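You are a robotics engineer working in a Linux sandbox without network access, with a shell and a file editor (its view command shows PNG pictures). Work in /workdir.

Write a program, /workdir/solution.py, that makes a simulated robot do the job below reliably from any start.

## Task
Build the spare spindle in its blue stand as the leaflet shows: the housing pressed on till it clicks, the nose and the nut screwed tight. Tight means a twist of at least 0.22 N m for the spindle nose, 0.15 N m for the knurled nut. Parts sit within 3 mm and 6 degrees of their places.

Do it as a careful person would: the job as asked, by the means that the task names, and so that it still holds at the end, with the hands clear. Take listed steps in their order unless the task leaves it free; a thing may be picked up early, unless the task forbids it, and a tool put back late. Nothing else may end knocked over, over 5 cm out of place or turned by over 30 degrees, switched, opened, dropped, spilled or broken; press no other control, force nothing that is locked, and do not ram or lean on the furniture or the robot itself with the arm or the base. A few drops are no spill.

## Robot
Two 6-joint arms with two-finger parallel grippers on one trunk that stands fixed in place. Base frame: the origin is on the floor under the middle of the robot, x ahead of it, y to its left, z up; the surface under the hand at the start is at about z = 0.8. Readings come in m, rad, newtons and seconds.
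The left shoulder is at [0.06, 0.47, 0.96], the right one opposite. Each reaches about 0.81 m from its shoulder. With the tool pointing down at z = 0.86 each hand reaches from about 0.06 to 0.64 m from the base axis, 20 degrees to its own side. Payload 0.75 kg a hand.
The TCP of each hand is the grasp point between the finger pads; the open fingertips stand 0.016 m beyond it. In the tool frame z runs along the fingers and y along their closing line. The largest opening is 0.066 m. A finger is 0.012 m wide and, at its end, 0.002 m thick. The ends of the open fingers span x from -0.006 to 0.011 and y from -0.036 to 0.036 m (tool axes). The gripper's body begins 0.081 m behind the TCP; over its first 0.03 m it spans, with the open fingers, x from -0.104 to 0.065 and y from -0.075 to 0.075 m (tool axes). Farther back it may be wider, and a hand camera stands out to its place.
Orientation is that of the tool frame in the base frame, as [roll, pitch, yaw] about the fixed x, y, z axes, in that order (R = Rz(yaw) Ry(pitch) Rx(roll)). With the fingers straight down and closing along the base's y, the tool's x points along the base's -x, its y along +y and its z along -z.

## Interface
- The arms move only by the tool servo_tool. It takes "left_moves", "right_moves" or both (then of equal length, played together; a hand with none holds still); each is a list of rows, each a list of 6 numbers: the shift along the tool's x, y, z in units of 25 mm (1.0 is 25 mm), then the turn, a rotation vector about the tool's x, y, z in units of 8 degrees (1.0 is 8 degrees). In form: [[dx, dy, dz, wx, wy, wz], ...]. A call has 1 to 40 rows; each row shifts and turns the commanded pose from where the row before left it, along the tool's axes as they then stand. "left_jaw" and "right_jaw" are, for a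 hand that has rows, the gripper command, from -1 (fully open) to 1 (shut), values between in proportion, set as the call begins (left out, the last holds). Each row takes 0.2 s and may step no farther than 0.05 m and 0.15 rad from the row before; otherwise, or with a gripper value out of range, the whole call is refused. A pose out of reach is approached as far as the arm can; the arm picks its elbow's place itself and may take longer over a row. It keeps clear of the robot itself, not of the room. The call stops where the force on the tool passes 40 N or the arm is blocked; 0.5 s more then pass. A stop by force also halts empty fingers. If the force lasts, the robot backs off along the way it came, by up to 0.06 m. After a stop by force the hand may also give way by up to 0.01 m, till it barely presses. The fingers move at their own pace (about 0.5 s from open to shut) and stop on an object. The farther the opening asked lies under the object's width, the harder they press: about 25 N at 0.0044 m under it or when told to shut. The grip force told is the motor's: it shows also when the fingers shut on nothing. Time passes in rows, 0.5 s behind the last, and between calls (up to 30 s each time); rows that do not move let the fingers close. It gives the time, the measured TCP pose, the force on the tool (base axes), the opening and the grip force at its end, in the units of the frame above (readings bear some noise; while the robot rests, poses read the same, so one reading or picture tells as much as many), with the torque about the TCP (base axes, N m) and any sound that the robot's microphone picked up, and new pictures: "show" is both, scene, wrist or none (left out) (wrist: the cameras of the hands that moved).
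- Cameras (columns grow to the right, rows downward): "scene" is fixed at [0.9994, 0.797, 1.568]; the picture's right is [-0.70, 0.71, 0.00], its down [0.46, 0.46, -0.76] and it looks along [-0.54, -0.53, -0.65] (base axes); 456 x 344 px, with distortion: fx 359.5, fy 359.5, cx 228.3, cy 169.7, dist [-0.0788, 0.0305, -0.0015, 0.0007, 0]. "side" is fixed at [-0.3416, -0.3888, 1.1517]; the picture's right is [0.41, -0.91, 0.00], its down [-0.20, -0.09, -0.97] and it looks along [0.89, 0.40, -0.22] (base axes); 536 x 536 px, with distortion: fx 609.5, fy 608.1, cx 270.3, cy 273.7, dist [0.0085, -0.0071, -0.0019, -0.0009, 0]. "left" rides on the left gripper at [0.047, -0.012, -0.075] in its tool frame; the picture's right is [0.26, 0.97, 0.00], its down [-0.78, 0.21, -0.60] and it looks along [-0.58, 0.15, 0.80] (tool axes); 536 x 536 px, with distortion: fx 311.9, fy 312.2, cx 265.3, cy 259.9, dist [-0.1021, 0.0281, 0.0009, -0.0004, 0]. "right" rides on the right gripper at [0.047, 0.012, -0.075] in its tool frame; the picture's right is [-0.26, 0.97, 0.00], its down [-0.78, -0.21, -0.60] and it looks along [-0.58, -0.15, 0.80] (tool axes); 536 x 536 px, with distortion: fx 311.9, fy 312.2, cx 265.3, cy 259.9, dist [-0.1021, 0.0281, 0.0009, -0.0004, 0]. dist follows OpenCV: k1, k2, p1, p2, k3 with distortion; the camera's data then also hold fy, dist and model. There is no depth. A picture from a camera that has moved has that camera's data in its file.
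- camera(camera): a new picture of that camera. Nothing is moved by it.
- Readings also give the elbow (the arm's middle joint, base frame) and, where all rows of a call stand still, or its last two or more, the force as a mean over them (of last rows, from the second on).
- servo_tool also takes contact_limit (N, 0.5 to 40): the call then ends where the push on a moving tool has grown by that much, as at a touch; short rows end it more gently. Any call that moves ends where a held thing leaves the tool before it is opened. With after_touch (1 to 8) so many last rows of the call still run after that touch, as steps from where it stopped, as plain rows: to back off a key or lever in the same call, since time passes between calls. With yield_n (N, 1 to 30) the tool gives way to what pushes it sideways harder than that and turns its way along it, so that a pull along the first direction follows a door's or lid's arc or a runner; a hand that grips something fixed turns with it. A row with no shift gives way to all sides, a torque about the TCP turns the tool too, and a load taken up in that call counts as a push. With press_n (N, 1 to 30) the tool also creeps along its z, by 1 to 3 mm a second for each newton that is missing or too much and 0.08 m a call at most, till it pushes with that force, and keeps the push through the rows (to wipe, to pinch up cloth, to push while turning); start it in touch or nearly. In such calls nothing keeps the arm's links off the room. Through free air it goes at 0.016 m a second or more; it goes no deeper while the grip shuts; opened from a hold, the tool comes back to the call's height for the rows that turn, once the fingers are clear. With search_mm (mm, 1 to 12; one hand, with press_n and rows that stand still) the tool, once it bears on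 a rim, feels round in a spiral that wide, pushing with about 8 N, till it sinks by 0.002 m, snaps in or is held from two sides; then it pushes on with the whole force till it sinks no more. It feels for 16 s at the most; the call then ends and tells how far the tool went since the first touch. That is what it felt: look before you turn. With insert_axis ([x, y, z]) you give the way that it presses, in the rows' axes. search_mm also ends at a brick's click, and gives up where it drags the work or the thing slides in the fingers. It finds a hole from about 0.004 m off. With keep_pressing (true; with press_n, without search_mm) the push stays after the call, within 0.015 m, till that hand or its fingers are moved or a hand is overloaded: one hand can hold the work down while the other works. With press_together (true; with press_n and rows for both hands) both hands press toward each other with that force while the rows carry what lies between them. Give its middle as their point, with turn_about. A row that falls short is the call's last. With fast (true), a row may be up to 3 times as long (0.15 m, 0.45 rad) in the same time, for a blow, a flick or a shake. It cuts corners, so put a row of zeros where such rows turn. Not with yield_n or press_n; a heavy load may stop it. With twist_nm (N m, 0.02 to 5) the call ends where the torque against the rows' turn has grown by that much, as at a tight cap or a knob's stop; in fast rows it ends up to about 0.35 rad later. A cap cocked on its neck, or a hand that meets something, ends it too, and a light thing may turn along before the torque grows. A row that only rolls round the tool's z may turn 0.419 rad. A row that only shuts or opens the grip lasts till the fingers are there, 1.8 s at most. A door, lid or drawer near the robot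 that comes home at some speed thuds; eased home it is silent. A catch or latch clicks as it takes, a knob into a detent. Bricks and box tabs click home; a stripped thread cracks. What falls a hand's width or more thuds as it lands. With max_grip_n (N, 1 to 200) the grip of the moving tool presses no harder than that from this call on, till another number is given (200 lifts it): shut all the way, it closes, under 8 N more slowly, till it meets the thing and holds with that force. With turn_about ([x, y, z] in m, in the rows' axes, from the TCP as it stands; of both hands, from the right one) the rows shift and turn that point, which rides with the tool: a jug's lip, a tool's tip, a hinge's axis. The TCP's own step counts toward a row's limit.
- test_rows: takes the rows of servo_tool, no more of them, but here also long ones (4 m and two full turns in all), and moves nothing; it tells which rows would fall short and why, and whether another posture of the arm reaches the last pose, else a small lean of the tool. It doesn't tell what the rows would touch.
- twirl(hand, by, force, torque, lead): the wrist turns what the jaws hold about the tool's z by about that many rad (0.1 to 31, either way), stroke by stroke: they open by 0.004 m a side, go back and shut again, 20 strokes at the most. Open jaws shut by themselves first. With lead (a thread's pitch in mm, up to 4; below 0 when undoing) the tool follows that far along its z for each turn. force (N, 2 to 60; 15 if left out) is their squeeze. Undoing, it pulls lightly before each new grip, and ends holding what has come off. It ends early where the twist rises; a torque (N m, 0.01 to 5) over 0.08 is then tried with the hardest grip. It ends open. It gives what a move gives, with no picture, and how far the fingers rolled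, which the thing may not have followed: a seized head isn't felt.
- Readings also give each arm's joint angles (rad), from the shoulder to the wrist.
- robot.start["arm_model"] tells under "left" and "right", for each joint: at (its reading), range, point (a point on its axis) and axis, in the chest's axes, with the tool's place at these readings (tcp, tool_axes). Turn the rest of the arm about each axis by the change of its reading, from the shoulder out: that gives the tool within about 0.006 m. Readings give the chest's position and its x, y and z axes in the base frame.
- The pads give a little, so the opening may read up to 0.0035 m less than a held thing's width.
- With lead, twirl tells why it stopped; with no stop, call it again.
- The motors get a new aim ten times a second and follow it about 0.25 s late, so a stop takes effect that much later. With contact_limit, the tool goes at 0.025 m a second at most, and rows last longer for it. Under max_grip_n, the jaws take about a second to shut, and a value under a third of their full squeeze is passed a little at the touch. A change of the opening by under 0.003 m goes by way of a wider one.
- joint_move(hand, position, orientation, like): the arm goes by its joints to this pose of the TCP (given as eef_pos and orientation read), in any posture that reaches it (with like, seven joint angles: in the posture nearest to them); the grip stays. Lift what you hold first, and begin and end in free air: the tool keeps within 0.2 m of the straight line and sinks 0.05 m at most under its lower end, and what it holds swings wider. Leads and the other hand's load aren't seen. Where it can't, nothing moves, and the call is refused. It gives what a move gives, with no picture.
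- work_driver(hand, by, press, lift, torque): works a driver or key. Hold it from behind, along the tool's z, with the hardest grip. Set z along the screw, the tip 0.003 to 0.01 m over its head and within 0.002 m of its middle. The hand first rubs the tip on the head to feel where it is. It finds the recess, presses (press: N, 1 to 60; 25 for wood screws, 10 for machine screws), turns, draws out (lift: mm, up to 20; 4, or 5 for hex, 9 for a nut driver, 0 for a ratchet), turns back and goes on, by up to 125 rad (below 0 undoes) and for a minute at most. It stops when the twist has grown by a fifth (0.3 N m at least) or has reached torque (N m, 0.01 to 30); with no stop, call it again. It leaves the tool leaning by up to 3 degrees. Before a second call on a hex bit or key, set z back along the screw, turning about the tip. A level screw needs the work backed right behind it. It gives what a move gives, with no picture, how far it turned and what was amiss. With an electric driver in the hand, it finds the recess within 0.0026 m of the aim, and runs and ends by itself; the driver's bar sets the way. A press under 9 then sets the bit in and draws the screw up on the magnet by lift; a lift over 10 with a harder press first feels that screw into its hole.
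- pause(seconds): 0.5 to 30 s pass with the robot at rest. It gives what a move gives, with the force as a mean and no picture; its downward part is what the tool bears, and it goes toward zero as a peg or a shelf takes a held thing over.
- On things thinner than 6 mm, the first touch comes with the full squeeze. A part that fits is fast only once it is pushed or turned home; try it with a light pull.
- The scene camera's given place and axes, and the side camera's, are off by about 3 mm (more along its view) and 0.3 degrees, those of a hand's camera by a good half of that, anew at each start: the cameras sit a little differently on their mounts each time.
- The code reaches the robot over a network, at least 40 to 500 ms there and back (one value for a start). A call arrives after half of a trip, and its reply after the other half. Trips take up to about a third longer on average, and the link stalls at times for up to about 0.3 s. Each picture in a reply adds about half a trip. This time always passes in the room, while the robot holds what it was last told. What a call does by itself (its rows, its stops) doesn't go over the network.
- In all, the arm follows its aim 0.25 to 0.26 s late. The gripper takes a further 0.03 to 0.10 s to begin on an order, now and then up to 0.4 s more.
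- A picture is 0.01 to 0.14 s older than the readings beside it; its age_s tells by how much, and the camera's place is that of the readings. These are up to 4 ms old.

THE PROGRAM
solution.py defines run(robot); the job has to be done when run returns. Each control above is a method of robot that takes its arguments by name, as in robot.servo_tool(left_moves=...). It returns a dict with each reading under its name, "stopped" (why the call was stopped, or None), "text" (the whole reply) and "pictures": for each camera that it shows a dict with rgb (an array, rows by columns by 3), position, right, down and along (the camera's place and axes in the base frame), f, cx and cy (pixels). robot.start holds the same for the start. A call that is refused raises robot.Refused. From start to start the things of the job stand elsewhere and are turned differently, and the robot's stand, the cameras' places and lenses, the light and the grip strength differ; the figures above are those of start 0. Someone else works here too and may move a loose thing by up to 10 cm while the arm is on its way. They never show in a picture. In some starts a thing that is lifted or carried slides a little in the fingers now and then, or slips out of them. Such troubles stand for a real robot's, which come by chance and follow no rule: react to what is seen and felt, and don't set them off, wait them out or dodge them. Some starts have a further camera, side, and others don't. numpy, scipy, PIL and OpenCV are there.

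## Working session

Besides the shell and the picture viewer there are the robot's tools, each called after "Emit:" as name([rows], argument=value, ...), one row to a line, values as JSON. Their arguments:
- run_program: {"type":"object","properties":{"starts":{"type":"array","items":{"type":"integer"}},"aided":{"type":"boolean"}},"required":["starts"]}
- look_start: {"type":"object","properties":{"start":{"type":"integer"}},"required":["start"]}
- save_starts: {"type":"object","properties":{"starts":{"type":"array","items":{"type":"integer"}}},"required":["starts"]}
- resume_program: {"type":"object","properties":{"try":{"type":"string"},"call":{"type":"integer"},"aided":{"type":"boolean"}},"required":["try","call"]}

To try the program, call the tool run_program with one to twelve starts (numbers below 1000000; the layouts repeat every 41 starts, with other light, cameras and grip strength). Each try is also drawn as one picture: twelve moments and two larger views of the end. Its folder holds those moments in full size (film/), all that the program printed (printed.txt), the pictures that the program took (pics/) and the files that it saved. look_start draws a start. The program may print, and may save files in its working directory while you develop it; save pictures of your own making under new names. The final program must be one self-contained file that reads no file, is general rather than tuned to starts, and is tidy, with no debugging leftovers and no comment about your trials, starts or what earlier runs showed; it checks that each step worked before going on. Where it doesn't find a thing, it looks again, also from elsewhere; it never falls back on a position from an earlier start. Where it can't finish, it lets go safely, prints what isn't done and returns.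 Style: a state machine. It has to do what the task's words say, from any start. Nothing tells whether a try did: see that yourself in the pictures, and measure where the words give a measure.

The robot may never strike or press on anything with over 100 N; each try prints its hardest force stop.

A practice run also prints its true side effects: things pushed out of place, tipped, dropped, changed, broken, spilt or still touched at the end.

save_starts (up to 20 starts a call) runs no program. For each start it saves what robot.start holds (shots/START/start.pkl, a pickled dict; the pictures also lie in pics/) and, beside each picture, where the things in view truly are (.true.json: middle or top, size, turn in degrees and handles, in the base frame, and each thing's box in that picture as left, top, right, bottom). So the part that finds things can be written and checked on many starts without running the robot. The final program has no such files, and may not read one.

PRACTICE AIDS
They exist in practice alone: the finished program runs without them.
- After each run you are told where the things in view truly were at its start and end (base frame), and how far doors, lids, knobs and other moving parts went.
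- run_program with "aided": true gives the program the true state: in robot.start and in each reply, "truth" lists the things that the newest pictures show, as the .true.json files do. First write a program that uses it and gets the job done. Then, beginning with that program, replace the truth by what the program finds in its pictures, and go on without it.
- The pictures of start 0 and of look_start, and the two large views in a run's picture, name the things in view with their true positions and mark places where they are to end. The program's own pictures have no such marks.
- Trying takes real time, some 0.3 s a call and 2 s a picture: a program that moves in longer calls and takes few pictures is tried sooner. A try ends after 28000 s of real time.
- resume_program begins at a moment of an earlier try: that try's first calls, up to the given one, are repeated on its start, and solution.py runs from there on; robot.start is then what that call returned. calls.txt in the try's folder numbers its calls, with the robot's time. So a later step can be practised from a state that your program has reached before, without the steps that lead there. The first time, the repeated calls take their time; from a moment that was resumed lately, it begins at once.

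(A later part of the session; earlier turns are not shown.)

```bash
cd /workdir; cat src/60_cell*
```

```text
# ---------------------------------------------------------------- the robot at the bench

class Trouble(Exception):
    """A step did not work."""


class Cell:
    """Both arms and what is known of the things around them."""

    def __init__(self, robot):
        self.robot = robot
        self.arms = [Arm(side, robot.start) for side in ("left", "right")]
        self.fixtures = fixtures()
        self.parts = {name: Part(name) for name in PROFILES}
        self.furniture = furniture()
        self.dice = np.random.default_rng(0)
        self.sounds = ""

    def other(self, arm):
        return self.arms[arm is self.arms[0]]

    def known_parts(self):
        return [part for part in self.parts.values() if part.pose is not None]

    def spindle(self):
        return [part for part in self.parts.values() if part.seated]

    # calls

    def take(self, reply):
        self.sounds += str(reply.get("heard") or "")
        for arm in self.arms:
            arm.read(reply)
            if arm.held:
                arm.held.pose = arm.tool @ arm.in_hand
        return reply

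    def servo(self, rows, **options):
        """Plays rows for one or both arms, with the jaws as last wished."""
        length = max(len(r) for r in rows.values())
        rows = {arm: r + [[0.0] * 6] * (length - len(r)) for arm, r in rows.items()}
        jaws = {f"{arm.side}_jaw": float(np.clip(1 - 2 * arm.jaw / FULL_OPENING, -1, 1)) for arm in rows}
        for first in range(0, length, 40):
            moves = {f"{arm.side}_moves": r[first:first + 40] for arm, r in rows.items()}
            reply = self.take(self.robot.servo_tool(**moves, **jaws, **options))
            if reply["stopped"]:
                for arm in rows:
                    arm.aim = arm.forward(arm.q + arm.band(arm.q).mean(0))
                break
        for arm in self.arms:
            if arm.held and arm.opening < arm.held.width - min(6 * MM, 0.6 * arm.held.width):
                part, arm.held = arm.held, None
                part.pose = None
                raise Trouble(f"the {part.name} slipped out of the {arm.side} hand")
        return reply

    def follow(self, paths, pace=0.8, push=(0, 0, 0, 0, 0, 0), free=True, wait=0, **options):
        """Moves arms along paths of joints. `push` is the force and torque that the tool should bring to bear."""
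        rows = {arm: [[0.0] * 6] * wait + arm.rows(path, pace, (np.reshape(push, (2, 3)) @ arm.base[:3, :3]).ravel())
                for arm, path in paths.items()}
        before = {arm: ([arm.q] + list(path))[-2] for arm, path in paths.items()}
        reply = self.servo(rows, **options, **({"fast": True} if pace > 1 else {}))
        if free and not reply["stopped"]:
            for arm in paths:
                arm.learn_band(before[arm])
        return reply

    def line(self, arm, goal, step=10 * MM):
        """Joints along the straight line from the tool's pose to the goal."""
        start = arm.tool
        twist = twist_between(start, goal)
        count = 1 + int(max(np.linalg.norm(twist[:3]) / step, np.linalg.norm(twist[3:]) / 0.2))
        path = [arm.q]
        for share in np.arange(1, count + 1) / count:
            path.append(arm.joints_for(moved(start, twist * share) @ inverse(arm.unexplained), path[-1]))
        return path[1:]

    def slide(self, arm, goal, **options):
        return self.follow({arm: self.line(arm, goal)}, **options)

    def nudge(self, arm, point, to, turn=(0, 0, 0), free=True, **options):
        """Moves a point of the tool to a place nearby."""
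        before, aim = arm.q, arm.nudged(point, to - apply(arm.tool, point), turn)
        reply = self.servo({arm: arm.rows_to(aim, 5 * MM)}, **options)
        if free:
            arm.learn_band(before)
        return reply

    def ease(self, arm, by):
        return self.servo({arm: arm.rows_to(shifted(arm.aim, by @ arm.base[:3, :3]), 5 * MM)})

    def relax(self, arm, **options):
        """Sets the command to the middle of the dead bands, where the arm neither presses nor creeps."""
        return self.servo({arm: arm.rows_to(arm.forward(arm.q + arm.band(arm.q).mean(0)))}, **options)

    def come_down(self, arm, tool):
        """Travels to a pose by way of a point above it, so that the joints arrive turning as they do on the way down."""
        goal = arm.joints_for(tool)
        self.travel(arm, goal if goal is None else goal - np.array([0, 0.06, 0.03, 0, -0.09, 0]))
        self.drive(arm, [goal], pace=0.3)

    def set_jaw(self, arm, opening, rows=3, **options):
        arm.jaw = opening
        return self.servo({arm: [[0.0] * 6] * rows}, **options)

    # looking

    def pictures(self, *arms):
        return self.servo({arm: [[0.0] * 6] for arm in arms}, show="wrist")["pictures"]

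    def views(self, *arms):
        pictures = self.pictures(*arms)
        return {arm: arm.view(pictures[arm.side]) for arm in arms}

    def hiders(self, arm):
        other = self.other(arm)
        return [BOARD] + self.fixtures[3:] + self.known_parts() + hand_hulls(other.tool, other.opening)

    def measure(self, views, things=(), widths=(3, 2, 1.3, 0.9, 0.7)):
        """Fits the cameras to the fixtures, and those of the things that are in doubt to the pictures."""
        support = fit(list(views.values()), self.fixtures + list(things), [self.hiders(arm) for arm in views], widths)
        for arm, view in views.items():
            counts, shares = np.array([value for (seen, _), value in support.items() if seen is view]).T
            view.agreement = counts @ shares / (counts.sum() + 10)
            if view.agreement > 0.33:
                arm.learn(view)
        for arm in self.arms:
            if arm.held in things:
                arm.in_hand = inverse(arm.tool) @ arm.held.pose
        return support

    def calibrate(self, views, things=()):
        for arm, view in views.items():
            unsure = np.sqrt(np.diag(view.doubt)[3:].max())
            if unsure > 0.4 * DEG:
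                span = min(9 * DEG, 3 * unsure)
                turn_onto_edges(view, self.fixtures + list(things), arm.tool[:3, 3], span, span / 8)
        return self.measure(views, things, (7, 5, 4, 3, 2, 1.3, 0.9, 0.7))

    # keeping clear

    def cloud(self, arm, leaving_out=(), other_at=None):
        """Points (x, y, z, radius) of all that the arm has to keep clear of, with the other arm as it is or at a posture."""
        other = self.other(arm)
        things = [t for t in self.fixtures[3:] + self.known_parts() if t is not arm.held and t not in leaving_out]
        points = np.vstack([apply(thing.pose, thing.shape.cloud) for thing in things])
        return np.vstack([np.column_stack([points, np.zeros(len(points))]),
                          other.cloud(other.q if other_at is None else other_at, other.opening)])

    def clearance(self, arm, q, cloud, opening=None, carrying=True):
        """How far the hand, the forearm and what is held keep from the cloud, the board and the table."""
        tool = arm.tool_at(q)
        near = cloud[np.linalg.norm(cloud[:, :3] - apply(tool, UP * -0.08), axis=1) - cloud[:, 3] < 0.2]
        gaps = [0.05]
        for hull in hand_hulls(tool, arm.opening if opening is None else opening):
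            margin = 0 if hull.name == "finger" else 3 * MM
            gaps.append(height_over_bench(apply(hull.pose, hull.shape.corners)) - margin)
            if len(near):
                gaps.append((hull.shape.distance(apply(inverse(hull.pose), near[:, :3])) - near[:, 3]).min() - margin)
        if carrying and arm.held:
            shape, pose = arm.held.shape, tool @ arm.in_hand
            gaps.append(height_over_bench(apply(pose, shape.cloud)))
            if len(near):
                local = apply(inverse(pose), near[:, :3]) - shape.middle
                gap = np.maximum(np.hypot(local[:, 0], local[:, 1]) - shape.radius, abs(local[:, 2]) - shape.middle[2])
                gaps.append((gap - near[:, 3]).min())
        high = cloud[cloud[:, 2] + cloud[:, 3] > 0.05]
        spheres = arm.spheres(q)
        forearm = spheres[:6]
        gaps += [(hull.distance(spheres[:, :3]) - spheres[:, 3]).min() for hull in self.furniture]
        gaps.append((np.linalg.norm(high[:, None, :3] - forearm[:, :3], axis=2) - high[:, 3:] - forearm[:, 3]).min())
        return min(gaps)

    def route(self, arm, goal, margin):
        """The shortest clear path of joints to the goal, through a growing net of postures; None if there is none."""
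        cloud, ends = self.cloud(arm), np.array([arm.q, goal])
        gaps, heights = np.array([(self.clearance(arm, q, cloud), arm.tool_at(q)[2, 3]) for q in ends]).T
        lengths = np.array([0.55, 0.55, 0.45, 0.15, 0.2, 0.08])

        def clear(q):
            away = np.linalg.norm((q - ends) * lengths, axis=1)
            return (arm.tool_at(q)[2, 3] > min(0.11, *(heights - 5 * MM + 0.2 * away))
                    and self.clearance(arm, q, cloud) > min(margin, *(gaps - MM + margin * away / 0.1)))

        def passable(a, b):
            count = int(np.abs(b - a) @ lengths / 0.02) + 1
            return all(clear(a + (b - a) * k / count) for k in sorted(range(1, count), key=lambda k: -(k & -k)))

        nodes, verdicts = [*ends, arm.parked], {}
        fresh = [end + by * np.array([0, -1, 0.15, 0, 0.85, 0]) for end in ends for by in (0.12, 0.3, 0.6)]
        fresh += [arm.nearest(pose, end, 0.05) for end in ends for by in (0.04, 0.1)
                  for pose in (backed_off(arm.forward(end), by), shifted(arm.forward(end), UP * by))]
        for _ in range(3):
            nodes += [q for q in np.clip(fresh, LOWEST, HIGHEST) if clear(q)]
            while True:
                costs = cdist(nodes * lengths, nodes * lengths) + 0.05
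                for pair, verdict in verdicts.items():
                    costs[pair] = costs[pair] * verdict
                before, way = dijkstra(costs, indices=0, return_predecessors=True)[1], [1]
                while way[0] > 0:
                    way.insert(0, before[way[0]])
                if way[0] < 0:
                    break
                for a, b in zip(way, way[1:]):
                    if (a, b) not in verdicts:
                        verdicts[a, b] = verdicts[b, a] = passable(nodes[a], nodes[b])
                    if not verdicts[a, b]:
                        break
                else:
                    return [nodes[k] for k in way[1:]]
            fresh = [end + self.dice.normal(0, 0.06 / lengths) - (0, 0.1, 0, 0, 0, 0) for end in ends for _ in range(8)]
        return None

    def way_to(self, arm, goal):
        return self.route(arm, goal, 18 * MM) or self.route(arm, goal, 11 * MM) or self.route(arm, goal, 6 * MM)

    def drive(self, arm, path, pace=0.8):
        reply = self.follow({arm: [q for corner in path[:-1] for q in (corner, corner)] + path[-1:]}, pace)
        if reply["stopped"]:
            raise Trouble(f"the {arm.side} arm was stopped: {reply['stopped']}")

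    def travel(self, arm, goal):
        path = None if goal is None else self.way_to(arm, goal)
        if not path:
            raise Trouble(f"the {arm.side} arm has no clear way")
        self.drive(arm, path)

    def park(self, arm):
        if np.abs(arm.q - arm.parked).max() > 0.1:
            self.travel(arm, arm.parked)

    def fold(self):
        """Parks both arms before anything is known: each hand is drawn in to its shoulder before the waist turns."""
        tucked = [-1.0, 2.55, 0, 1.15, 0]
        reply = self.follow({arm: [np.array([waist, *tucked]) for waist in np.repeat([arm.q[0], arm.parked[0]], 2)]
                             + [arm.parked] for arm in self.arms})
        if reply["stopped"]:
            raise Trouble(f"the arms were stopped: {reply['stopped']}")


def height_over_bench(points):
    outside = np.maximum(abs(points[:, 0] - 5 * MM) - 130 * MM, abs(points[:, 1]) - 280 * MM)
    return np.minimum(np.maximum(points[:, 2], outside), points[:, 2] - TABLE).min()


def leaning(point, heading, lean, pose=None):
    """The tool with its fingertips on a point of a pose's frame, leaning from that frame's axis, the camera low."""
    turn = about_z(heading) @ about_y(np.pi - lean)
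    tool = frame(turn, point - turn @ PINCH)
    return tool if pose is None else pose @ tool
```

```bash
cd /workdir; cat src/65_finding* src/66_spotting* src/68_looking*
```

```text
# ---------------------------------------------------------------- finding the board

def blueness(colours):
    red, blue = colours[..., 0], colours[..., 2]
    return np.clip((blue - red) / (blue + red + 40), -0.05, 0.35)


def board_pattern(x, y, stand_x, stand_y):
    """How blue the bench should look where a line of sight meets the mat's level and the stand's top."""
    on_stand = np.minimum(np.maximum(abs(x), abs(y)), np.maximum(abs(stand_x), abs(stand_y))) < 0.055
    return ((abs(x - 0.005) < 0.127) & (abs(y) < 0.277)) + 1.5 * on_stand


def find_board(views):
    """The board's origin in the frame of the views, to a few centimetres."""
    step = 0.01
    x, y = np.meshgrid(np.arange(0.05, 0.95, step), np.arange(-0.75, 0.75, step), indexing="ij")
    points = np.stack([x, y, np.full_like(x, MAT_LEVEL)], -1)
    x, y = np.meshgrid(np.arange(-18, 19) * step, np.arange(-33, 34) * step, indexing="ij")
    pattern, score = board_pattern(x, y, x, y), 0
    for view in views:
        seen = view.shows(points).astype(float)
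        blue = seen * blueness(view.colours(view.project(points)))
        n, p, pp, b, pb = (cv2.filter2D(image, -1, pattern ** power, borderType=cv2.BORDER_CONSTANT)
                           for image, power in ((seen, 0), (seen, 1), (seen, 2), (blue, 0), (blue, 1)))
        score = score + (pb - p * b / (n + 1)) / np.sqrt(pp - p * p / (n + 1) + 20)
    return points[np.unravel_index(score.argmax(), score.shape)]


def evolve(score, doubt, dice, rounds, count):
    """Draws twists, and narrows the draw round by round to those that score best. Gives its last mean and covariance."""
    mean = np.zeros(6)
    for _ in range(rounds):
        twists = dice.multivariate_normal(mean, doubt, count)
        best = twists[np.argsort(score(twists))[-count // 8:]] - mean
        mean, doubt = mean + best.mean(0), 0.75 * best.T @ best / len(best) + 0.25 * doubt
    return mean, doubt


def match_board(view, dice):
    """Moves a camera that is much in doubt to where the board's outlines fall best on the steps in blue that it sees."""
    blue, free, doubt = blueness(view.smooth), (view.mask == 0).astype(np.float32), 2 * view.doubt
    for blur in (40, 10):
        around = cv2.blur(blue * free, (3 * blur,) * 2) / (cv2.blur(free, (3 * blur,) * 2) + 1e-6)
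        contrast = (np.clip(cv2.blur(blue, (4, 4)) - around, -0.05, 0.05) * free).ravel().astype(float)
        drawn = dice.choice(contrast.size, 3000, p=contrast ** 2 / (contrast @ contrast))
        rays = view.rays(np.column_stack(np.unravel_index(drawn, blue.shape)[::-1])).astype(np.float32)

        def score(twists):
            x, y, z = Rotation.from_rotvec(twists[:, 3:]).as_matrix().astype(np.float32).transpose(1, 0, 2) @ rays.T
            eye_x, eye_y, eye_z = (view.eye + twists[:, :3]).astype(np.float32).T[..., None]
            reaches = [(level - eye_z) / np.minimum(z, -1e-3) for level in (0, STAND_TOP)]
            pattern = board_pattern(*(at + reach * way for reach in reaches for at, way in ((eye_x, x), (eye_y, y))))
            return pattern @ (np.sign(contrast[drawn]) - np.sign(contrast[drawn]).mean())

        view.pose, doubt = moved(view.pose, evolve(score, doubt, dice, 14, 200)[0]), spread(8 * MM, 1.5 * DEG)
# ---------------------------------------------------------------- finding the parts

def ramp(value, low, high):
    return np.clip((value - low) / (high - low), 0, 1)


class Colours:
    """Where a view shows each of the parts' colours, apart from the things that are known."""

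    def __init__(self, view, known, label):
        self.view, self.edges = view, view.edge_maps(1.2)
        coarse = np.stack(np.meshgrid(*(np.arange(2, size, 4) for size in view.size)), -1)
        x, y, _ = view.on_level(coarse, TABLE).T.reshape(3, *coarse.shape[:2])
        self.open = cv2.resize((x > TABLE_EDGE).astype(np.float32), view.size) * (view.mask == 0) * self.beside(known)
        self.unlabelled = self.beside([label])
        samples = view.smooth[2::4, 2::4].reshape(-1, 3)
        on_mat = (over_board(x, y, -8 * MM) & (self.open[2::4, 2::4] > 0)).ravel()
        mat = np.median(samples[on_mat], 0) if on_mat.sum() > 100 else np.median(samples, 0) * 0.75 * MAT_COLOUR
        r, g, b = np.moveaxis((view.smooth + 4) / mat * MAT_COLOUR, -1, 0).astype(np.float32)
        light = (r + g + b) / 3
        self.maps = {"red": ramp(1 - np.maximum(g, b) / r, 0.14, 0.3) * ramp((g - b) / (abs(r - b) + 0.01), 0.35, 0.2),
                     "yellow": ramp(1 - b / g, 0.33, 0.5) * ramp(g / r, 0.62, 0.72),
                     "blue": ramp(1 - r / b, 0.34, 0.48) * ramp(light, 0.25, 0.4),
                     "dark": ramp(light, 0.88, 0.62) * ramp(abs(b - r) / (light + 0.4), 0.17, 0.11)}

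    def beside(self, things):
        view, free = self.view, np.ones(self.view.mask.shape, np.uint8)
        for points in [apply(thing.pose, thing.shape.cloud) for thing in things]:
            points = points[(points - view.eye) @ view.pose[:3, 2] > 0.02]
            if len(points):
                cv2.fillConvexPoly(free, cv2.convexHull(np.round(view.project(points)).astype(np.int32)), 0)
        return cv2.erode(free, np.ones((5, 5), np.uint8))

    def at(self, pixels, colour):
        """How open the picture is at these pixels, and how much of the colour it shows there."""
        whole = np.round(pixels).astype(int)
        x, y = np.moveaxis(np.clip(whole, 0, self.view.size - 1), -1, 0)
        weight = self.open[y, x] * (x == whole[..., 0]) * (y == whole[..., 1])
        if colour == "yellow":
            weight = weight * self.unlabelled[y, x]
        return weight, weight * self.maps[colour][y, x]

    def likeness(self, part, pose, shifts):
        """How well colours and edges match the part at each shift from a pose, and how much of it is in sight."""
        view, shape, back = self.view, part.shape, inverse(pose)
        middle, eye = apply(pose, shape.middle), apply(back, view.eye)
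        sight = swing(UP, unit(middle - view.eye))
        grid = np.mgrid[-1.15:1.15:22j, -1.15:1.15:22j].reshape(2, -1).T
        points = middle + grid[np.hypot(*grid.T) < 1.2] * shape.reach @ sight[:, :2].T
        met = np.nan_to_num(shape.crossings(apply(back, 2 * points - view.eye), eye))
        painted = (met.max(1) > 0) & np.isin(met.argmax(1), part.painted)
        moves = (view.project(middle + shifts) - view.project(middle))[:, None]
        weight, colour = self.at(view.project(points) + moves, part.colour)
        both, seen = colour @ painted, weight @ painted
        overlap = both / (seen + colour.sum(1) - both + 2)
        rim, tangents, _ = view.outline(Thing(part.name, shape, pose), (), 3.5)
        pixels, normals, _ = view.across(apply(pose, rim), tangents @ pose[:3, :3].T)
        edges = view.edge_score(self.edges, pixels + moves, normals).sum(1) / (len(rim) + 10)
        return overlap + 2 * edges, (seen / (painted.sum() + 2)) ** 2 / (middle - view.eye) .dot(middle - view.eye)


def seeds(palettes, part):
    """Places where the views agree on a patch of the part's colour and about its size."""
    step = 3 * MM
    x, y = np.meshgrid(np.arange(TABLE_EDGE, 0.23, step), np.arange(-0.42, 0.38, step), indexing="ij")
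    points = np.stack([x, y, np.where(over_board(x, y, 0), 0, TABLE) + part.paint_level], -1)
    weight = colour = 0
    for palette in palettes:
        offsets = points - palette.view.eye
        near = (offsets @ palette.view.pose[:3, 2] > 0.02) / (offsets ** 2).sum(-1) ** 2
        more_weight, more_colour = palette.at(palette.view.project(points), part.colour)
        weight, colour = weight + near * more_weight, colour + near * more_colour
    share, size = colour / (weight + 10), part.shape.radius / step
    patch = cv2.GaussianBlur(share, (0, 0), 0.7 * size) - cv2.GaussianBlur(share, (0, 0), 1.3 * size)
    peaks = (patch == cv2.dilate(patch, np.ones((int(size) * 2 + 1,) * 2))) & (patch > max(0.02, 0.35 * patch.max()))
    return points[peaks][np.argsort(-patch[peaks])[:4]]


def stances(part, place):
    """The ways that a part can rest near a place: its pose, the shifts from it, and how unlikely each of those is."""
    shape = part.shape
    span = max(9 * MM, shape.radius * (1 if part.name == "motor housing" else 0.5))
    shifts = np.mgrid[-span:span:11j, -span:span:11j, 0:1].reshape(3, -1).T
    rims = np.vstack([circle(40) * r + UP * z for r, z in shape.start]) - shape.middle
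    on_edge = over_board(*place[:2], 2 * shape.radius) and not over_board(*place[:2], -shape.radius)
    ways = [(0, 0), *[(180, 0)] * (part.name not in TWO_FACED), *((90, h) for h in range(0, 360, 30)),
            *itertools.product((12, 18, 26, 35, 45) * bool(on_edge), range(0, 360, 45))]
    for tilt, heading in ways:
        turn = about_z(heading * DEG) @ about_y(tilt * DEG)
        x, y, z = np.moveaxis(rims @ turn.T + (place * (1, 1, 0) + shifts)[:, None], -1, 0)
        by_board, by_table = np.where(over_board(x, y, 0), -z, -1).max(1), TABLE - z.min(1)
        if tilt % 90:
            inner = place + shifts - turn[:, 2] * shape.radius / np.sin(tilt * DEG) * 1.5
            fits = (abs(by_board - by_table) < 3 * MM) & over_board(inner[:, 0], inner[:, 1], 0)
        else:
            fits = (by_board < by_table) | over_board(*(place + shifts).T[:2], 2 * MM)
        if fits.any():
            pose = frame(turn, place * (1, 1, 0) + UP * np.maximum(by_board, by_table)[fits].mean() - turn @ shape.middle)
            heights = np.maximum(by_board, by_table)[fits]
            yield pose, shifts[fits] + UP * (heights - heights.mean())[:, None], 0.04 * (tilt > 0) + 0.06 * (tilt > 90)


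def rate(palettes, part, pose, shifts):
    scores, weights = np.array([palette.likeness(part, pose, shifts) for palette in palettes]).transpose(1, 0, 2)
    return (scores * weights).sum(0) / (weights.sum(0) + 1.5)


def recognise(cell, palettes, part, place):
    """The best pose of a part near a place, with its score."""
    around = place + np.vstack([circle(8) * part.shape.radius * 0.8, UP * 0])
    sights = [(palette.view.shows(around) * palette.at(palette.view.project(around), part.colour)[0]).mean() ** 2
              / np.linalg.norm(palette.view.eye - place) for palette in palettes]
    palettes = [palettes[k] for k in np.argsort(sights)[::-1][:3] if sights[k] > 0.3]
    if not palettes:
        return 0, None
    rough = []
    for pose, shifts, unlikely in stances(part, place):
        scores = rate(palettes, part, pose, shifts)
        rough.append((scores.max() - unlikely, shifted(pose, shifts[scores.argmax()]), unlikely))
    rough.sort(key=lambda option: -option[0])
    views, best = [palette.view for palette in palettes], (0, None)
    for score, pose, unlikely in rough[:4]:
        if score > max(0.4, 0.7 * rough[0][0]):
            trial = Thing(part.name, part.shape, pose, resting_doubt(pose, 2 * MM, 8 * DEG))
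            hiders = [BOARD] + cell.fixtures[3:] + [other for other in cell.known_parts() if other is not part]
            fit(views, [trial], [hiders] * len(views), (2.5, 1.8, 1.2, 0.8))
            best = max(best, (rate(palettes, part, trial.pose, np.zeros((1, 3)))[0] - unlikely, trial.pose), key=lambda b: b[0])
    return best


def resting_doubt(pose, place, turn):
    """What can be in doubt about a part at rest: the bench sets its height and its tilt, unless it leans."""
    if 0.1 < abs(pose[2, 2]) < 0.995:
        return spread(place, turn)
    return spread([place, place, 0.4 * MM], [0.3 * DEG, 0.3 * DEG, turn])


def in_holder(cell, views, part):
    """The part's pose if the views show it standing in its block."""
    best = (0.42, None)
    for pose in part.holders:
        trial = Thing(part.name, part.shape, pose, spread([MM, MM, 0.4 * MM], 0.5 * DEG))
        counts, shares = np.array(list(fit(views, [trial], [cell.fixtures[3:]] * len(views), (2, 1.3, 0.9)).values())).T
        best = max(best, (counts @ shares / (counts.sum() + 10), trial.pose), key=lambda option: option[0])
    note("holder", part.name, best[0])
    return best[1]


def spot(cell, views, parts, least=0.8):
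    """Finds the parts anew in the views. Those that are not found are left without a pose."""
    for view in views:
        view.doubt = None
    for part in parts:
        part.pose = in_holder(cell, views, part) if views else None
        part.sure = part.pose is not None
    for dark in (False, True):
        group = [part for part in parts if part.pose is None and (part.colour == "dark") == dark]
        if not group or not views:
            continue
        palettes = [Colours(view, cell.fixtures[3:] + cell.known_parts(), cell.fixtures[2]) for view in views]
        found = [(*recognise(cell, palettes, part, place), part) for part in group for place in seeds(palettes, part)]
        for score, pose, part in sorted(found, key=lambda option: -option[0]):
            if score > least and part.pose is None:
                middle, radius = apply(pose, part.shape.middle), part.shape.radius
                if all(np.linalg.norm(middle - other.middle) > 0.7 * (radius + other.shape.radius)
                       for other in cell.known_parts()):
                    part.pose, part.sure = pose, score > 1.55 and pose[2, 2] > 0.995
                    note("spotted", part.name, round(score, 2), part.middle * 1e3, part.axis)


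def shift_onto_edges(views, thing, doubt, hiders, dice):
    """Moves a thing, within that doubt, to where its edges fall best on those in the pictures."""
    terms = []
    for view, hidden in zip(views, hiders):
        points, tangents, _ = view.outline(thing, hidden, 4.0)
        if len(points):
            points = apply(thing.pose, points)
            normals = view.across(points, tangents @ thing.pose[:3, :3].T)[1]
            terms.append((view, view.edge_maps(2.5), points - thing.middle, normals))

    def score(twists):
        turns = Rotation.from_rotvec(twists[:, 3:]).as_matrix().transpose(0, 2, 1)
        return sum(view.edge_score(maps, view.project(points @ turns + thing.middle + twists[:, None, :3]), normals).sum(1)
                   for view, maps, points, normals in terms)

    if terms:
        twist = evolve(score, doubt, dice, 10, 300)[0]
        thing.pose = shifted(turned_about(thing.pose, thing.middle, rotation(twist[3:])), twist[:3])
# ---------------------------------------------------------------- looking

# Where the left arm looks to survey the bench (the right one mirrors it): focus, slope, distance, turn of the heading.
SURVEY = [((-20, 90), 60, 300, 30), ((-120, 50), 50, 260, 35), ((-125, 230), 50, 260, 30),
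          ((-40, 300), 60, 270, 30), ((40, 230), 60, 270, -10), ((60, 40), 68, 270, 0)]
SEEN = 0.44    # share of a thing's edges that a picture has to show


def note(*words):
    pass


def vantage(cell, arm, focus, slope, distance, aside=20 * DEG, turn=0):
    """Joints from which the arm's camera looks down that slope at the focus; None if there are none.

    `aside` is the line of sight's angle from the fingers: up to 24 degrees it passes ahead of them, beyond that between.
    """
    sight = unit(np.array([-np.sin(aside), 0.1 * arm.sign, np.cos(aside)]))
    heading, cloud, options = arm.heading(focus) + turn * arm.sign, cell.cloud(arm), []
    for veer, tilt, back in itertools.product(np.arange(-3, 4), (0, 1, -1, 2, 3), (0, 1, 2, 3)):
        axes = about_z(heading + veer * 15 * DEG) @ about_y(np.pi / 2 + slope - tilt * 8 * DEG + aside)
        tool = frame(axes, focus - axes @ (sight * (distance + back * 0.03) + arm.mount[:3, 3]))
        cost = 0.3 * veer ** 2 + 0.4 * tilt ** 2 + 0.7 * back ** 2 + arm.strain(arm.backward(inverse(arm.base) @ tool))
        options.append((cost, tool))
    for cost, tool in sorted(options, key=lambda option: option[0])[:60]:
        q = arm.joints_for(tool)
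        if cost + arm.strain(q) < np.inf and cell.clearance(arm, q, cloud) > 15 * MM:
            return q
    return None


def go_to_vantage(cell, arm, *where, **how):
    goal = vantage(cell, arm, *where, **how)
    path = None if goal is None else cell.way_to(arm, goal)
    if path:
        cell.drive(arm, path)
    return bool(path)


def sight(cell, arm):
    """A view of the bench whose camera pose the fixtures bear out, or None. It calibrates the arm, afresh if need be."""
    picture, trials = cell.pictures(arm)[arm.side], []
    before = arm.errors, arm.doubt, arm.seen_at, arm.calibrated
    if arm.calibrated:
        view = arm.view(picture)
        note("sight", {arm: view}, None, cell.calibrate({arm: view}))
        trials.append((view.agreement + 0.08, view, (arm.errors, arm.doubt, arm.seen_at, True)))
    for _ in range(2):
        if trials and trials[-1][0] > 0.62:
            break
        arm.forget()
        view = arm.view(picture)
        match_board(view, cell.dice)
        support = cell.measure({arm: view}, widths=(5, 4, 3, 2, 1.3, 0.9, 0.7))
        note("afresh", {arm: view}, None, support)
        count, share = support[view, cell.fixtures[3]]
        if count > 100 and share > 0.62:
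            trials.append((view.agreement, view, (arm.errors, arm.doubt, arm.seen_at, True)))
    _, view, (arm.errors, arm.doubt, arm.seen_at, arm.calibrated) = max([(0.47, None, before)] + trials, key=lambda t: t[0])
    return view


def survey(cell, stray=0.0):
    """Views of the whole bench. With `stray`, they are taken from somewhat other places."""
    views = []
    for arm in cell.arms:
        cell.park(cell.other(arm))
        for (x, y), slope, distance, turn in SURVEY:
            dx, dy, steeper, veer = stray * cell.dice.uniform(-1, 1, 4)
            focus = np.array([x + 40 * dx, y * arm.sign + 50 * dy, 0]) * MM
            if go_to_vantage(cell, arm, focus, (slope + 10 * steeper) * DEG, distance * MM, 14 * DEG, (turn + 30 * veer) * DEG):
                views.append(sight(cell, arm))
    return [view for view in views if view]


def look_around(cell, place, distance):
    """Views of a place on the bench from two sides, by the nearer arm."""
    arm, views = min(cell.arms, key=lambda arm: np.linalg.norm(apply(arm.base, arm.shoulder) - place)), []
    cell.park(cell.other(arm))
    for slope, turn in ((58, 0), (50, 45)):
        if go_to_vantage(cell, arm, place, slope * DEG, distance, 16 * DEG, turn * DEG):
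            views.append(sight(cell, arm))
    return [view for view in views if view]


def examine(cell, arms, part, doubt, guide=None):
    """Fits a part anew in the arms' pictures, and with it the seated part that guides it. Tells if it was seen."""
    views = cell.views(*arms)
    things, hand = [part] + [guide] * bool(guide), next((arm for arm in arms if arm.held is part), None)
    kept = [(item, dict(vars(item))) for item in things + list(arms) + list(views.values())]
    wide = np.sqrt(doubt[0, 0]) * 312 / np.linalg.norm(part.middle - views[arms[0]].eye)
    trials = []
    for attempt in range(3 if hand else 1):
        if attempt:
            slide = np.kron(np.eye(2), hand.tool[:3, :3])
            slide = slide @ spread(np.array([5, 0.7, 5]) * MM, np.array([2, 12, 2]) * DEG) @ slide.T
            shift_onto_edges(views.values(), part, slide, [cell.hiders(arm) for arm in views], cell.dice)
        part.doubt = doubt
        if guide:
            guide.doubt = spread([MM, MM, 0.3 * MM], 0.4 * DEG)
        support = cell.measure(views, things, [w for w in (9, 6.5, 4.5) if w < 1.5 * wide] + [3, 2, 1.3, 0.9, 0.7])
        note("examine", views, part, support, guide.place * 1e3 if guide else "")
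        counts, shares = np.array([support[view, part] for view in views.values()]).T
        for thing in things:
            thing.doubt = None
        trials.append((counts @ shares / (counts.sum() + 3) - 0.04 * bool(attempt), [(item, dict(vars(item))) for item, _ in kept]))
        for item, state in kept:
            vars(item).update(state)
        if trials[-1][0] > SEEN + 0.1:
            break
    share, states = max(trials, key=lambda trial: trial[0])
    if share > SEEN:
        for item, state in states:
            vars(item).update(state)
    return share > SEEN
```

```bash
cd /workdir; cat src/70_skills* src/80_threads*
```

```text
# ---------------------------------------------------------------- taking and placing

class Grip:
    """A way to take a part: the arm, its heading and lean about the part's axis, and the play between the fingers."""

    def __init__(self, part, arm, heading, lean, play):
        self.part, self.arm, self.lean = part, arm, lean
        self.opening = min(FULL_OPENING, part.width + play)
        self.on_part = backed_off(leaning(UP * part.grip, heading, lean), -2.5 * MM * (abs(part.axis[2]) < 0.5))

    def tool(self, height=0.0):
        """The tool's pose at a height on its way down, which runs in the plane of the fingers."""
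        tool = self.part.pose @ self.on_part
        if height:
            way, across = self.arm.slant(self.arm.joints_for(tool), 0), tool[:3, 1]
            tool = shifted(tool, -height * (way - across * (way @ across)))
        return tool


def best_placing(cell, arm, part, in_hand, poses):
    """The cheapest turn about the part's axis at which the arm can hold it in each of the poses: (cost, turn)."""
    cloud, options = cell.cloud(arm, [part], cell.other(arm).parked), []
    for turn in np.arange(36) * 10 * DEG:
        tools = [pose @ frame(about_z(turn)) @ inverse(in_hand) for pose in poses]
        options.append((max(arm.strain(arm.backward(inverse(arm.base) @ tool)) for tool in tools), turn, tools))
    for cost, turn, tools in sorted(options, key=lambda option: option[0])[:12]:
        joints = [arm.joints_for(tool) for tool in tools] if cost < np.inf else [None]
        if all(arm.strain(q) < np.inf and cell.clearance(arm, q, cloud, part.width + 4 * MM, False) > 0 for q in joints):
            return cost, turn
    return np.inf, None


def way_in(part):
    """The poses between which a part goes onto the spindle."""
    return [frame(None, UP * z) for z in (part.landing + 2 * MM, part.entry + 30 * MM)]


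def plan_grip(cell, part, poses):
    """The cheapest grip with which one arm can both take the part and hold it in each of the poses; None if none can."""
    options, placings, best = [], {}, (np.inf, None)
    for arm, heading, lean in itertools.product(cell.arms, np.arange(0, 360, 10) * DEG, np.arange(20, 126, 7.5) * DEG):
        tool = part.pose @ leaning(UP * part.grip, heading, lean)
        if tool[2, 2] < -0.3:
            strain = max(arm.strain(arm.backward(inverse(arm.base) @ shifted(tool, UP * z))) for z in (0, 0.06))
            options.append((strain + min(abs(lean / DEG - 38) / 20, 2) ** 2 + 3 * tool[2, 1] ** 2, arm, heading, lean))
    clouds = {arm: cell.cloud(arm, [part], cell.other(arm).parked) + (0, 0, 0, MM) for arm in cell.arms}
    for cost, arm, heading, lean in sorted(options, key=lambda option: option[0]):
        if cost >= best[0]:
            break
        if (arm, lean) not in placings:
            placings[arm, lean] = best_placing(cell, arm, part, inverse(Grip(part, arm, 0, lean, 0).on_part), poses)[0]
        for play, risk in ((14 * MM, 0), (9 * MM, 1), (5 * MM, 3)):
            grip, total = Grip(part, arm, heading, lean, play), cost + placings[arm, lean] + risk
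            if total < best[0] and arm.strain(arm.joints_for(grip.tool())) < np.inf:
                gap = 3 * MM
                for height in (0, 0.02, 0.06):
                    q = arm.joints_for(grip.tool(height)) if gap > 0 else None
                    gap = min(gap, cell.clearance(arm, q, clouds[arm], grip.opening) if arm.strain(q) < np.inf else 0)
                if gap > 0:
                    best = min(best, (total + 2 * (1 - gap / (3 * MM)), grip), key=lambda option: option[0])
    note("plan", part.name, round(best[0], 2), *([best[1].arm.side, round(best[1].lean / DEG), best[1].opening] if best[1] else []))
    return best[1]


def take(cell, grip):
    """Comes down on the part and shuts the fingers. Tells if the part was still there, and is held."""
    arm, part = grip.arm, grip.part

    def step(height, turn=(0, 0, 0)):
        cell.nudge(arm, PINCH, apply(grip.tool(height), PINCH), turn)
        note("step", height * 1e3, (apply(arm.tool, PINCH) - apply(grip.tool(height), PINCH)) * 1e3, arm.force)

    arm.jaw = grip.opening
    over = min(apply(part.pose, part.shape.cloud)[:, 2].max() - apply(grip.tool(), PINCH)[2], 25 * MM)
    cell.come_down(arm, grip.tool(over + 28 * MM))
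    if not examine(cell, [arm], part, resting_doubt(part.pose, 2 * MM, 3 * DEG)):
        return False
    step(over + 12 * MM, twist_between(arm.tool, grip.tool())[3:])
    step(min(over + 3 * MM, 12 * MM))
    if not examine(cell, [arm], part, resting_doubt(part.pose, MM, 2 * DEG)):
        return False
    step(3 * MM)
    step(0.3 * MM)
    cell.set_jaw(arm, 0, max_grip_n=200)
    note("gripped", arm)
    if not -3.2 * MM < arm.opening - part.width < 2 * MM:
        return False
    arm.held, arm.in_hand = part, inverse(arm.tool) @ part.pose
    return True


def rise(cell, arm, by):
    cell.slide(arm, shifted(arm.tool, UP * by), pace=0.3)


def let_go(cell, arm, opening):
    """Opens the fingers without pressing, and draws them back and up."""
    cell.relax(arm)
    arm.held = None
    cell.set_jaw(arm, min(opening, FULL_OPENING))
    cell.slide(arm, shifted(arm.tool, -unit(arm.tool[:3, 2] * (1, 1, 0)) * 50 * MM + UP * 45 * MM), pace=0.4)


def guide_of(cell, part):
    return cell.parts.get(GUIDES.get(part.name, "rotor"))


def centre_line(cell, part, z):
    """The point at that height of the line along which a part goes in."""
    guide = guide_of(cell, part)
    if guide is None:
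        return UP * z
    if guide.name == "rotor":
        return guide.place + guide.axis * (z - guide.place[2]) / guide.axis[2]
    return np.append(guide.middle[:2], z)


def glide_in(cell, arm, eyes, way):
    """Brings the held part's foot down onto the mouth of its seat. Tells if the pictures showed it there."""
    part = arm.held

    def goal(height):
        return centre_line(cell, part, part.entry) - way * height * MM

    def step(height):
        cell.nudge(arm, arm.in_hand[:3, 3], goal(height), cross(part.axis, UP) * (height > 5))
        note("glide", height, (part.place - goal(height)) * 1e3, part.axis[:2] / DEG)

    step(14)
    for _ in range(3):
        step(7.5)
        seen = examine(cell, eyes, part, spread(0.8 * MM, 1.2 * DEG), guide_of(cell, part))
        if seen and np.linalg.norm(part.place - goal(7.5)) < 3 * MM and angle_between(part.axis, UP) < 2.5 * DEG:
            break
    else:
        return False
    for height in (3.5, 1.5, 0.3):
        step(height)
    return True


def lower(cell, arm, line, careful_above, floor):
    """Lowers the held part along a line in short steps till it bears on something."""
    part, free_force, stalled = arm.held, arm.force[2], 0
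    for _ in range(45):
        z, before = part.place[2], arm.q
        step = 2 * MM if z > careful_above or stalled else np.clip((z - floor) / 1.5, 2 * MM, 12 * MM)
        gain = 0.5 * (z > floor + 2 * MM and not stalled)
        cell.nudge(arm, arm.in_hand[:3, 3], part.place + (line(z - step) - part.place) * (gain, gain, 1),
                   gain * cross(part.axis, UP), free=False)
        stalled = 0 if z - part.place[2] > 0.5 * step else stalled + 1
        note("lower", (part.place - line(part.place[2]))[:2] * 1e3, round(part.place[2] * 1e3, 1), part.axis[:2] / DEG, arm.force, cell.sounds)
        if not stalled:
            arm.learn_band(before)
        elif stalled > 6 or arm.force[2] - free_force > 2.5 and stalled >= (2 if part.place[2] < floor + 1.5 * MM else 3):
            break


def feel_in(cell, arm, press):
    """Lets the robot feel round for the way in, where a part has come to bear on a rim."""
    cell.relax(arm)
    reply = cell.servo({arm: [[0.0] * 6] * 3}, press_n=press, search_mm=3, insert_axis=[float(v) for v in -arm.tool[2, :3]])
    note("feel", arm.held.place * 1e3, reply["stopped"])
    cell.relax(arm)


def press_till_click(cell, arm):
    for _ in range(8):
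        if "snap" in cell.sounds or "click" in cell.sounds:
            return True
        cell.ease(arm, -2.5 * MM * UP)
        note("press", arm.held.place * 1e3, arm.force)
    return False


def put_down(cell, arm, pose):
    """Sets the held part down in a pose on the bench, or as near to that pose as the arm can hold it."""
    part = arm.held
    turn = best_placing(cell, arm, part, arm.in_hand, [pose, shifted(pose, UP * 0.06)])[1]
    if turn is None:
        raise Trouble(f"the {part.name} cannot be set down")
    depth = 30 * MM * bool(part.holders)
    cell.come_down(arm, shifted(pose, UP * (depth + 20 * MM)) @ frame(about_z(turn)) @ inverse(arm.in_hand))
    examine(cell, [arm], part, spread(1.5 * MM, 3 * DEG))
    for height in (10 * MM, 4 * MM):
        cell.nudge(arm, arm.in_hand[:3, 3], pose[:3, 3] + UP * (depth + height))
    for _ in range(4 + 4 * bool(depth)):
        cell.nudge(arm, arm.in_hand[:3, 3], pose[:3, 3] + UP * max(part.place[2] - pose[2, 3] - 5 * MM, 0), free=False)
    let_go(cell, arm, part.width + 12 * MM)
# ---------------------------------------------------------------- threads

STROKE_STEP = 7.5 * DEG


class Screwing:
    """One hand holds the spindle, which would turn along. The other swings round it, leaning, stroke by stroke."""

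    def __init__(self, cell, part):
        self.cell, self.part = cell, part
        body, self.height, self.turns, self.twist, self.squeeze = THREADS[part.name]
        self.body = cell.parts[body]
        self.opening = min(part.width + 16 * MM, FULL_OPENING)
        plans = []
        for turner in sorted(cell.arms, key=lambda arm: np.linalg.norm(apply(arm.base, arm.shoulder)[:2])):
            if not plans or max(plan[0] for plan in plans) < 50:
                plans += self.plans(turner)
        if not plans:
            raise Trouble(f"the hands have no room to turn the {part.name}")
        _, self.turner, self.hold, self.lean, self.first, self.last = max(plans, key=lambda plan: plan[0])
        self.holder = cell.other(self.turner)
        note("screwing", self.turner.side, self.lean / DEG, self.first / DEG, self.last / DEG, self.hold[:3, 2])

    @property
    def point(self):
        return np.append(self.part.place[:2], self.part.seat + self.part.grip + 2 * MM)

    def plans(self, turner):
        """Ways to hold and to turn, each with its merit: long strokes at a small lean."""
        cell, holder, holds = self.cell, self.cell.other(turner), []
        point, cloud = np.append(self.body.place[:2], self.height), cell.cloud(holder, [self.body], turner.parked)
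        for away, lean in itertools.product(np.arange(-30, 61, 15) * DEG, np.arange(70, 101, 10) * DEG):
            tool = leaning(point, holder.heading(point) - holder.sign * away, lean)
            joints = [holder.joints_for(pose) for pose in (tool, backed_off(tool, 25 * MM))]
            cost = max(holder.strain(q) for q in joints)
            if cost < 6 and min(cell.clearance(holder, q, cloud, FULL_OPENING) for q in joints) > 2 * MM:
                holds.append((0.5 * cost - 2 * away - 6 * lean + 9 * max(lean - np.pi / 2, 0), tool, joints[0]))
        for _, tool, q in sorted(holds, key=lambda hold: hold[0])[:4]:
            cloud = cell.cloud(turner, [self.part], q)
            for lean in (17, 24, 31, 38, 46):
                first, last = self.span(turner, lean * DEG, cloud)
                if first - last > 25 * DEG:
                    yield min((first - last) / DEG, 135) - 1.5 * (lean - 17), turner, tool, lean * DEG, first, last

    def span(self, arm, lean, cloud):
        """The first and last heading of the longest stroke that the arm can make at that lean."""
        middle, ends = arm.heading(self.point), []

        def possible(heading):
            q = arm.joints_for(leaning(self.point, heading, lean))
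            return arm.strain(q) < 3.5 and self.cell.clearance(arm, q, cloud, self.opening) > 4 * MM

        if not possible(middle):
            return middle, middle
        for sense in (1, -1):
            count = 0
            while count < 12 and possible(middle + sense * (count + 1) * STROKE_STEP):
                count += 1
            ends.append(middle + sense * count * STROKE_STEP)
        return ends

    def look(self, arm):
        views = self.cell.views(arm)
        note("screw", views, self.part, self.cell.calibrate(views, self.cell.spindle()[3:]))

    def steady(self):
        """Takes hold of the body. The shaft is taken with the fingers resting on the dust ring, clear of the nut."""
        cell, arm = self.cell, self.holder
        cell.park(self.turner)
        arm.jaw = min(self.part.width + 24 * MM, FULL_OPENING)
        cell.travel(arm, arm.joints_for(backed_off(self.hold, 25 * MM)))
        self.look(arm)
        cell.slide(arm, backed_off(self.hold, 8 * MM), pace=0.4)
        self.look(arm)
        for back in (3 * MM, -MM):
            cell.nudge(arm, PINCH, apply(backed_off(self.hold, back), PINCH))
            note("hold", arm)
        width = 2 * self.body.shape.radius_at(self.height - self.body.seat)
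        if self.body.name == "rotor":
            cell.set_jaw(arm, width + 4 * MM, 2)
            for down in (3.5 * MM, 6 * MM):
                cell.nudge(arm, PINCH, apply(backed_off(self.hold, -MM), PINCH) - UP * down, free=False)
                note("hold", arm)
        arm.jaw = 0
        cell.relax(arm, max_grip_n=200)
        cell.set_jaw(arm, 0, 1)
        note("hold", arm)
        if abs(arm.opening - width) > 3 * MM:
            raise Trouble(f"the {arm.side} hand did not get hold of the {self.body.name}")

    def reach(self):
        cell, arm, heading = self.cell, self.turner, (self.first + self.last) / 2
        tool, arm.jaw = leaning(self.point, heading, self.lean), self.opening
        cell.travel(arm, arm.joints_for(backed_off(tool, 45 * MM)))
        self.look(arm)
        cell.slide(arm, backed_off(tool, 12 * MM), pace=0.4)
        self.look(arm)
        cell.slide(arm, tool, pace=0.3)
        note("there", arm)
        self.stroke(heading, self.first, pace=1)

    def stroke(self, start, end, pace, **options):
        arm, path = self.turner, [self.turner.q]
        for heading in np.linspace(start, end, int(abs(end - start) / (STROKE_STEP * pace) + 0.99) + 1)[1:]:
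            path.append(arm.joints_for(leaning(self.point, heading, self.lean), path[-1]))
        reply = self.cell.follow({arm: path[1:]}, pace=pace, **options)
        if reply["stopped"]:
            raise Trouble(f"the {arm.side} arm was stopped: {reply['stopped']}")

    def turn(self):
        """Makes strokes till the fingers slip under more than the twist that is asked. Returns the twist reached."""
        arm, twists, squeeze = self.turner, [], self.squeeze
        for count in range(int(1.7 * self.turns * 2 * np.pi / (self.first - self.last)) + 4):
            if count:
                arm.jaw = self.opening
                self.stroke(self.last, self.first, 2.5, wait=1)
                note("back", arm)
            bearing = bool(twists) and twists[-1] > 0.7 * self.twist
            arm.jaw = 0
            self.stroke(self.first, self.last, 1.5, wait=2 if squeeze == 200 else 5, free=False, max_grip_n=squeeze,
                        push=(0, 0, -8 if bearing else -3, 0, 0, 0))
            if abs(arm.opening - self.part.width) > 4 * MM:
                raise Trouble(f"the {arm.side} hand lost the {self.part.name}")
            twists.append(arm.torque @ arm.forward(arm.q)[:3, 2])
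            note("turn", arm, round(twists[-1], 3), "holder", self.holder.torque, apply(self.holder.tool, PINCH) * 1e3, self.cell.sounds)
            if min(twists[-2:]) > 1.35 * self.twist and count or min(twists[-5:]) > 0.7 * self.twist and count > 3:
                break
            if bearing and squeeze < 200 and twists[-1] < 1.5 * self.twist:
                squeeze += 5
        return max(twists[-3:])

    def leave(self):
        cell = self.cell
        cell.relax(self.turner)
        cell.set_jaw(self.turner, self.opening, max_grip_n=200)
        cell.slide(self.turner, backed_off(self.turner.tool, 45 * MM), pace=0.4)
        cell.park(self.turner)
        cell.set_jaw(self.holder, min(self.part.width + 24 * MM, FULL_OPENING))
        cell.slide(self.holder, backed_off(self.holder.tool, 25 * MM), pace=0.4)
        cell.park(self.holder)
```

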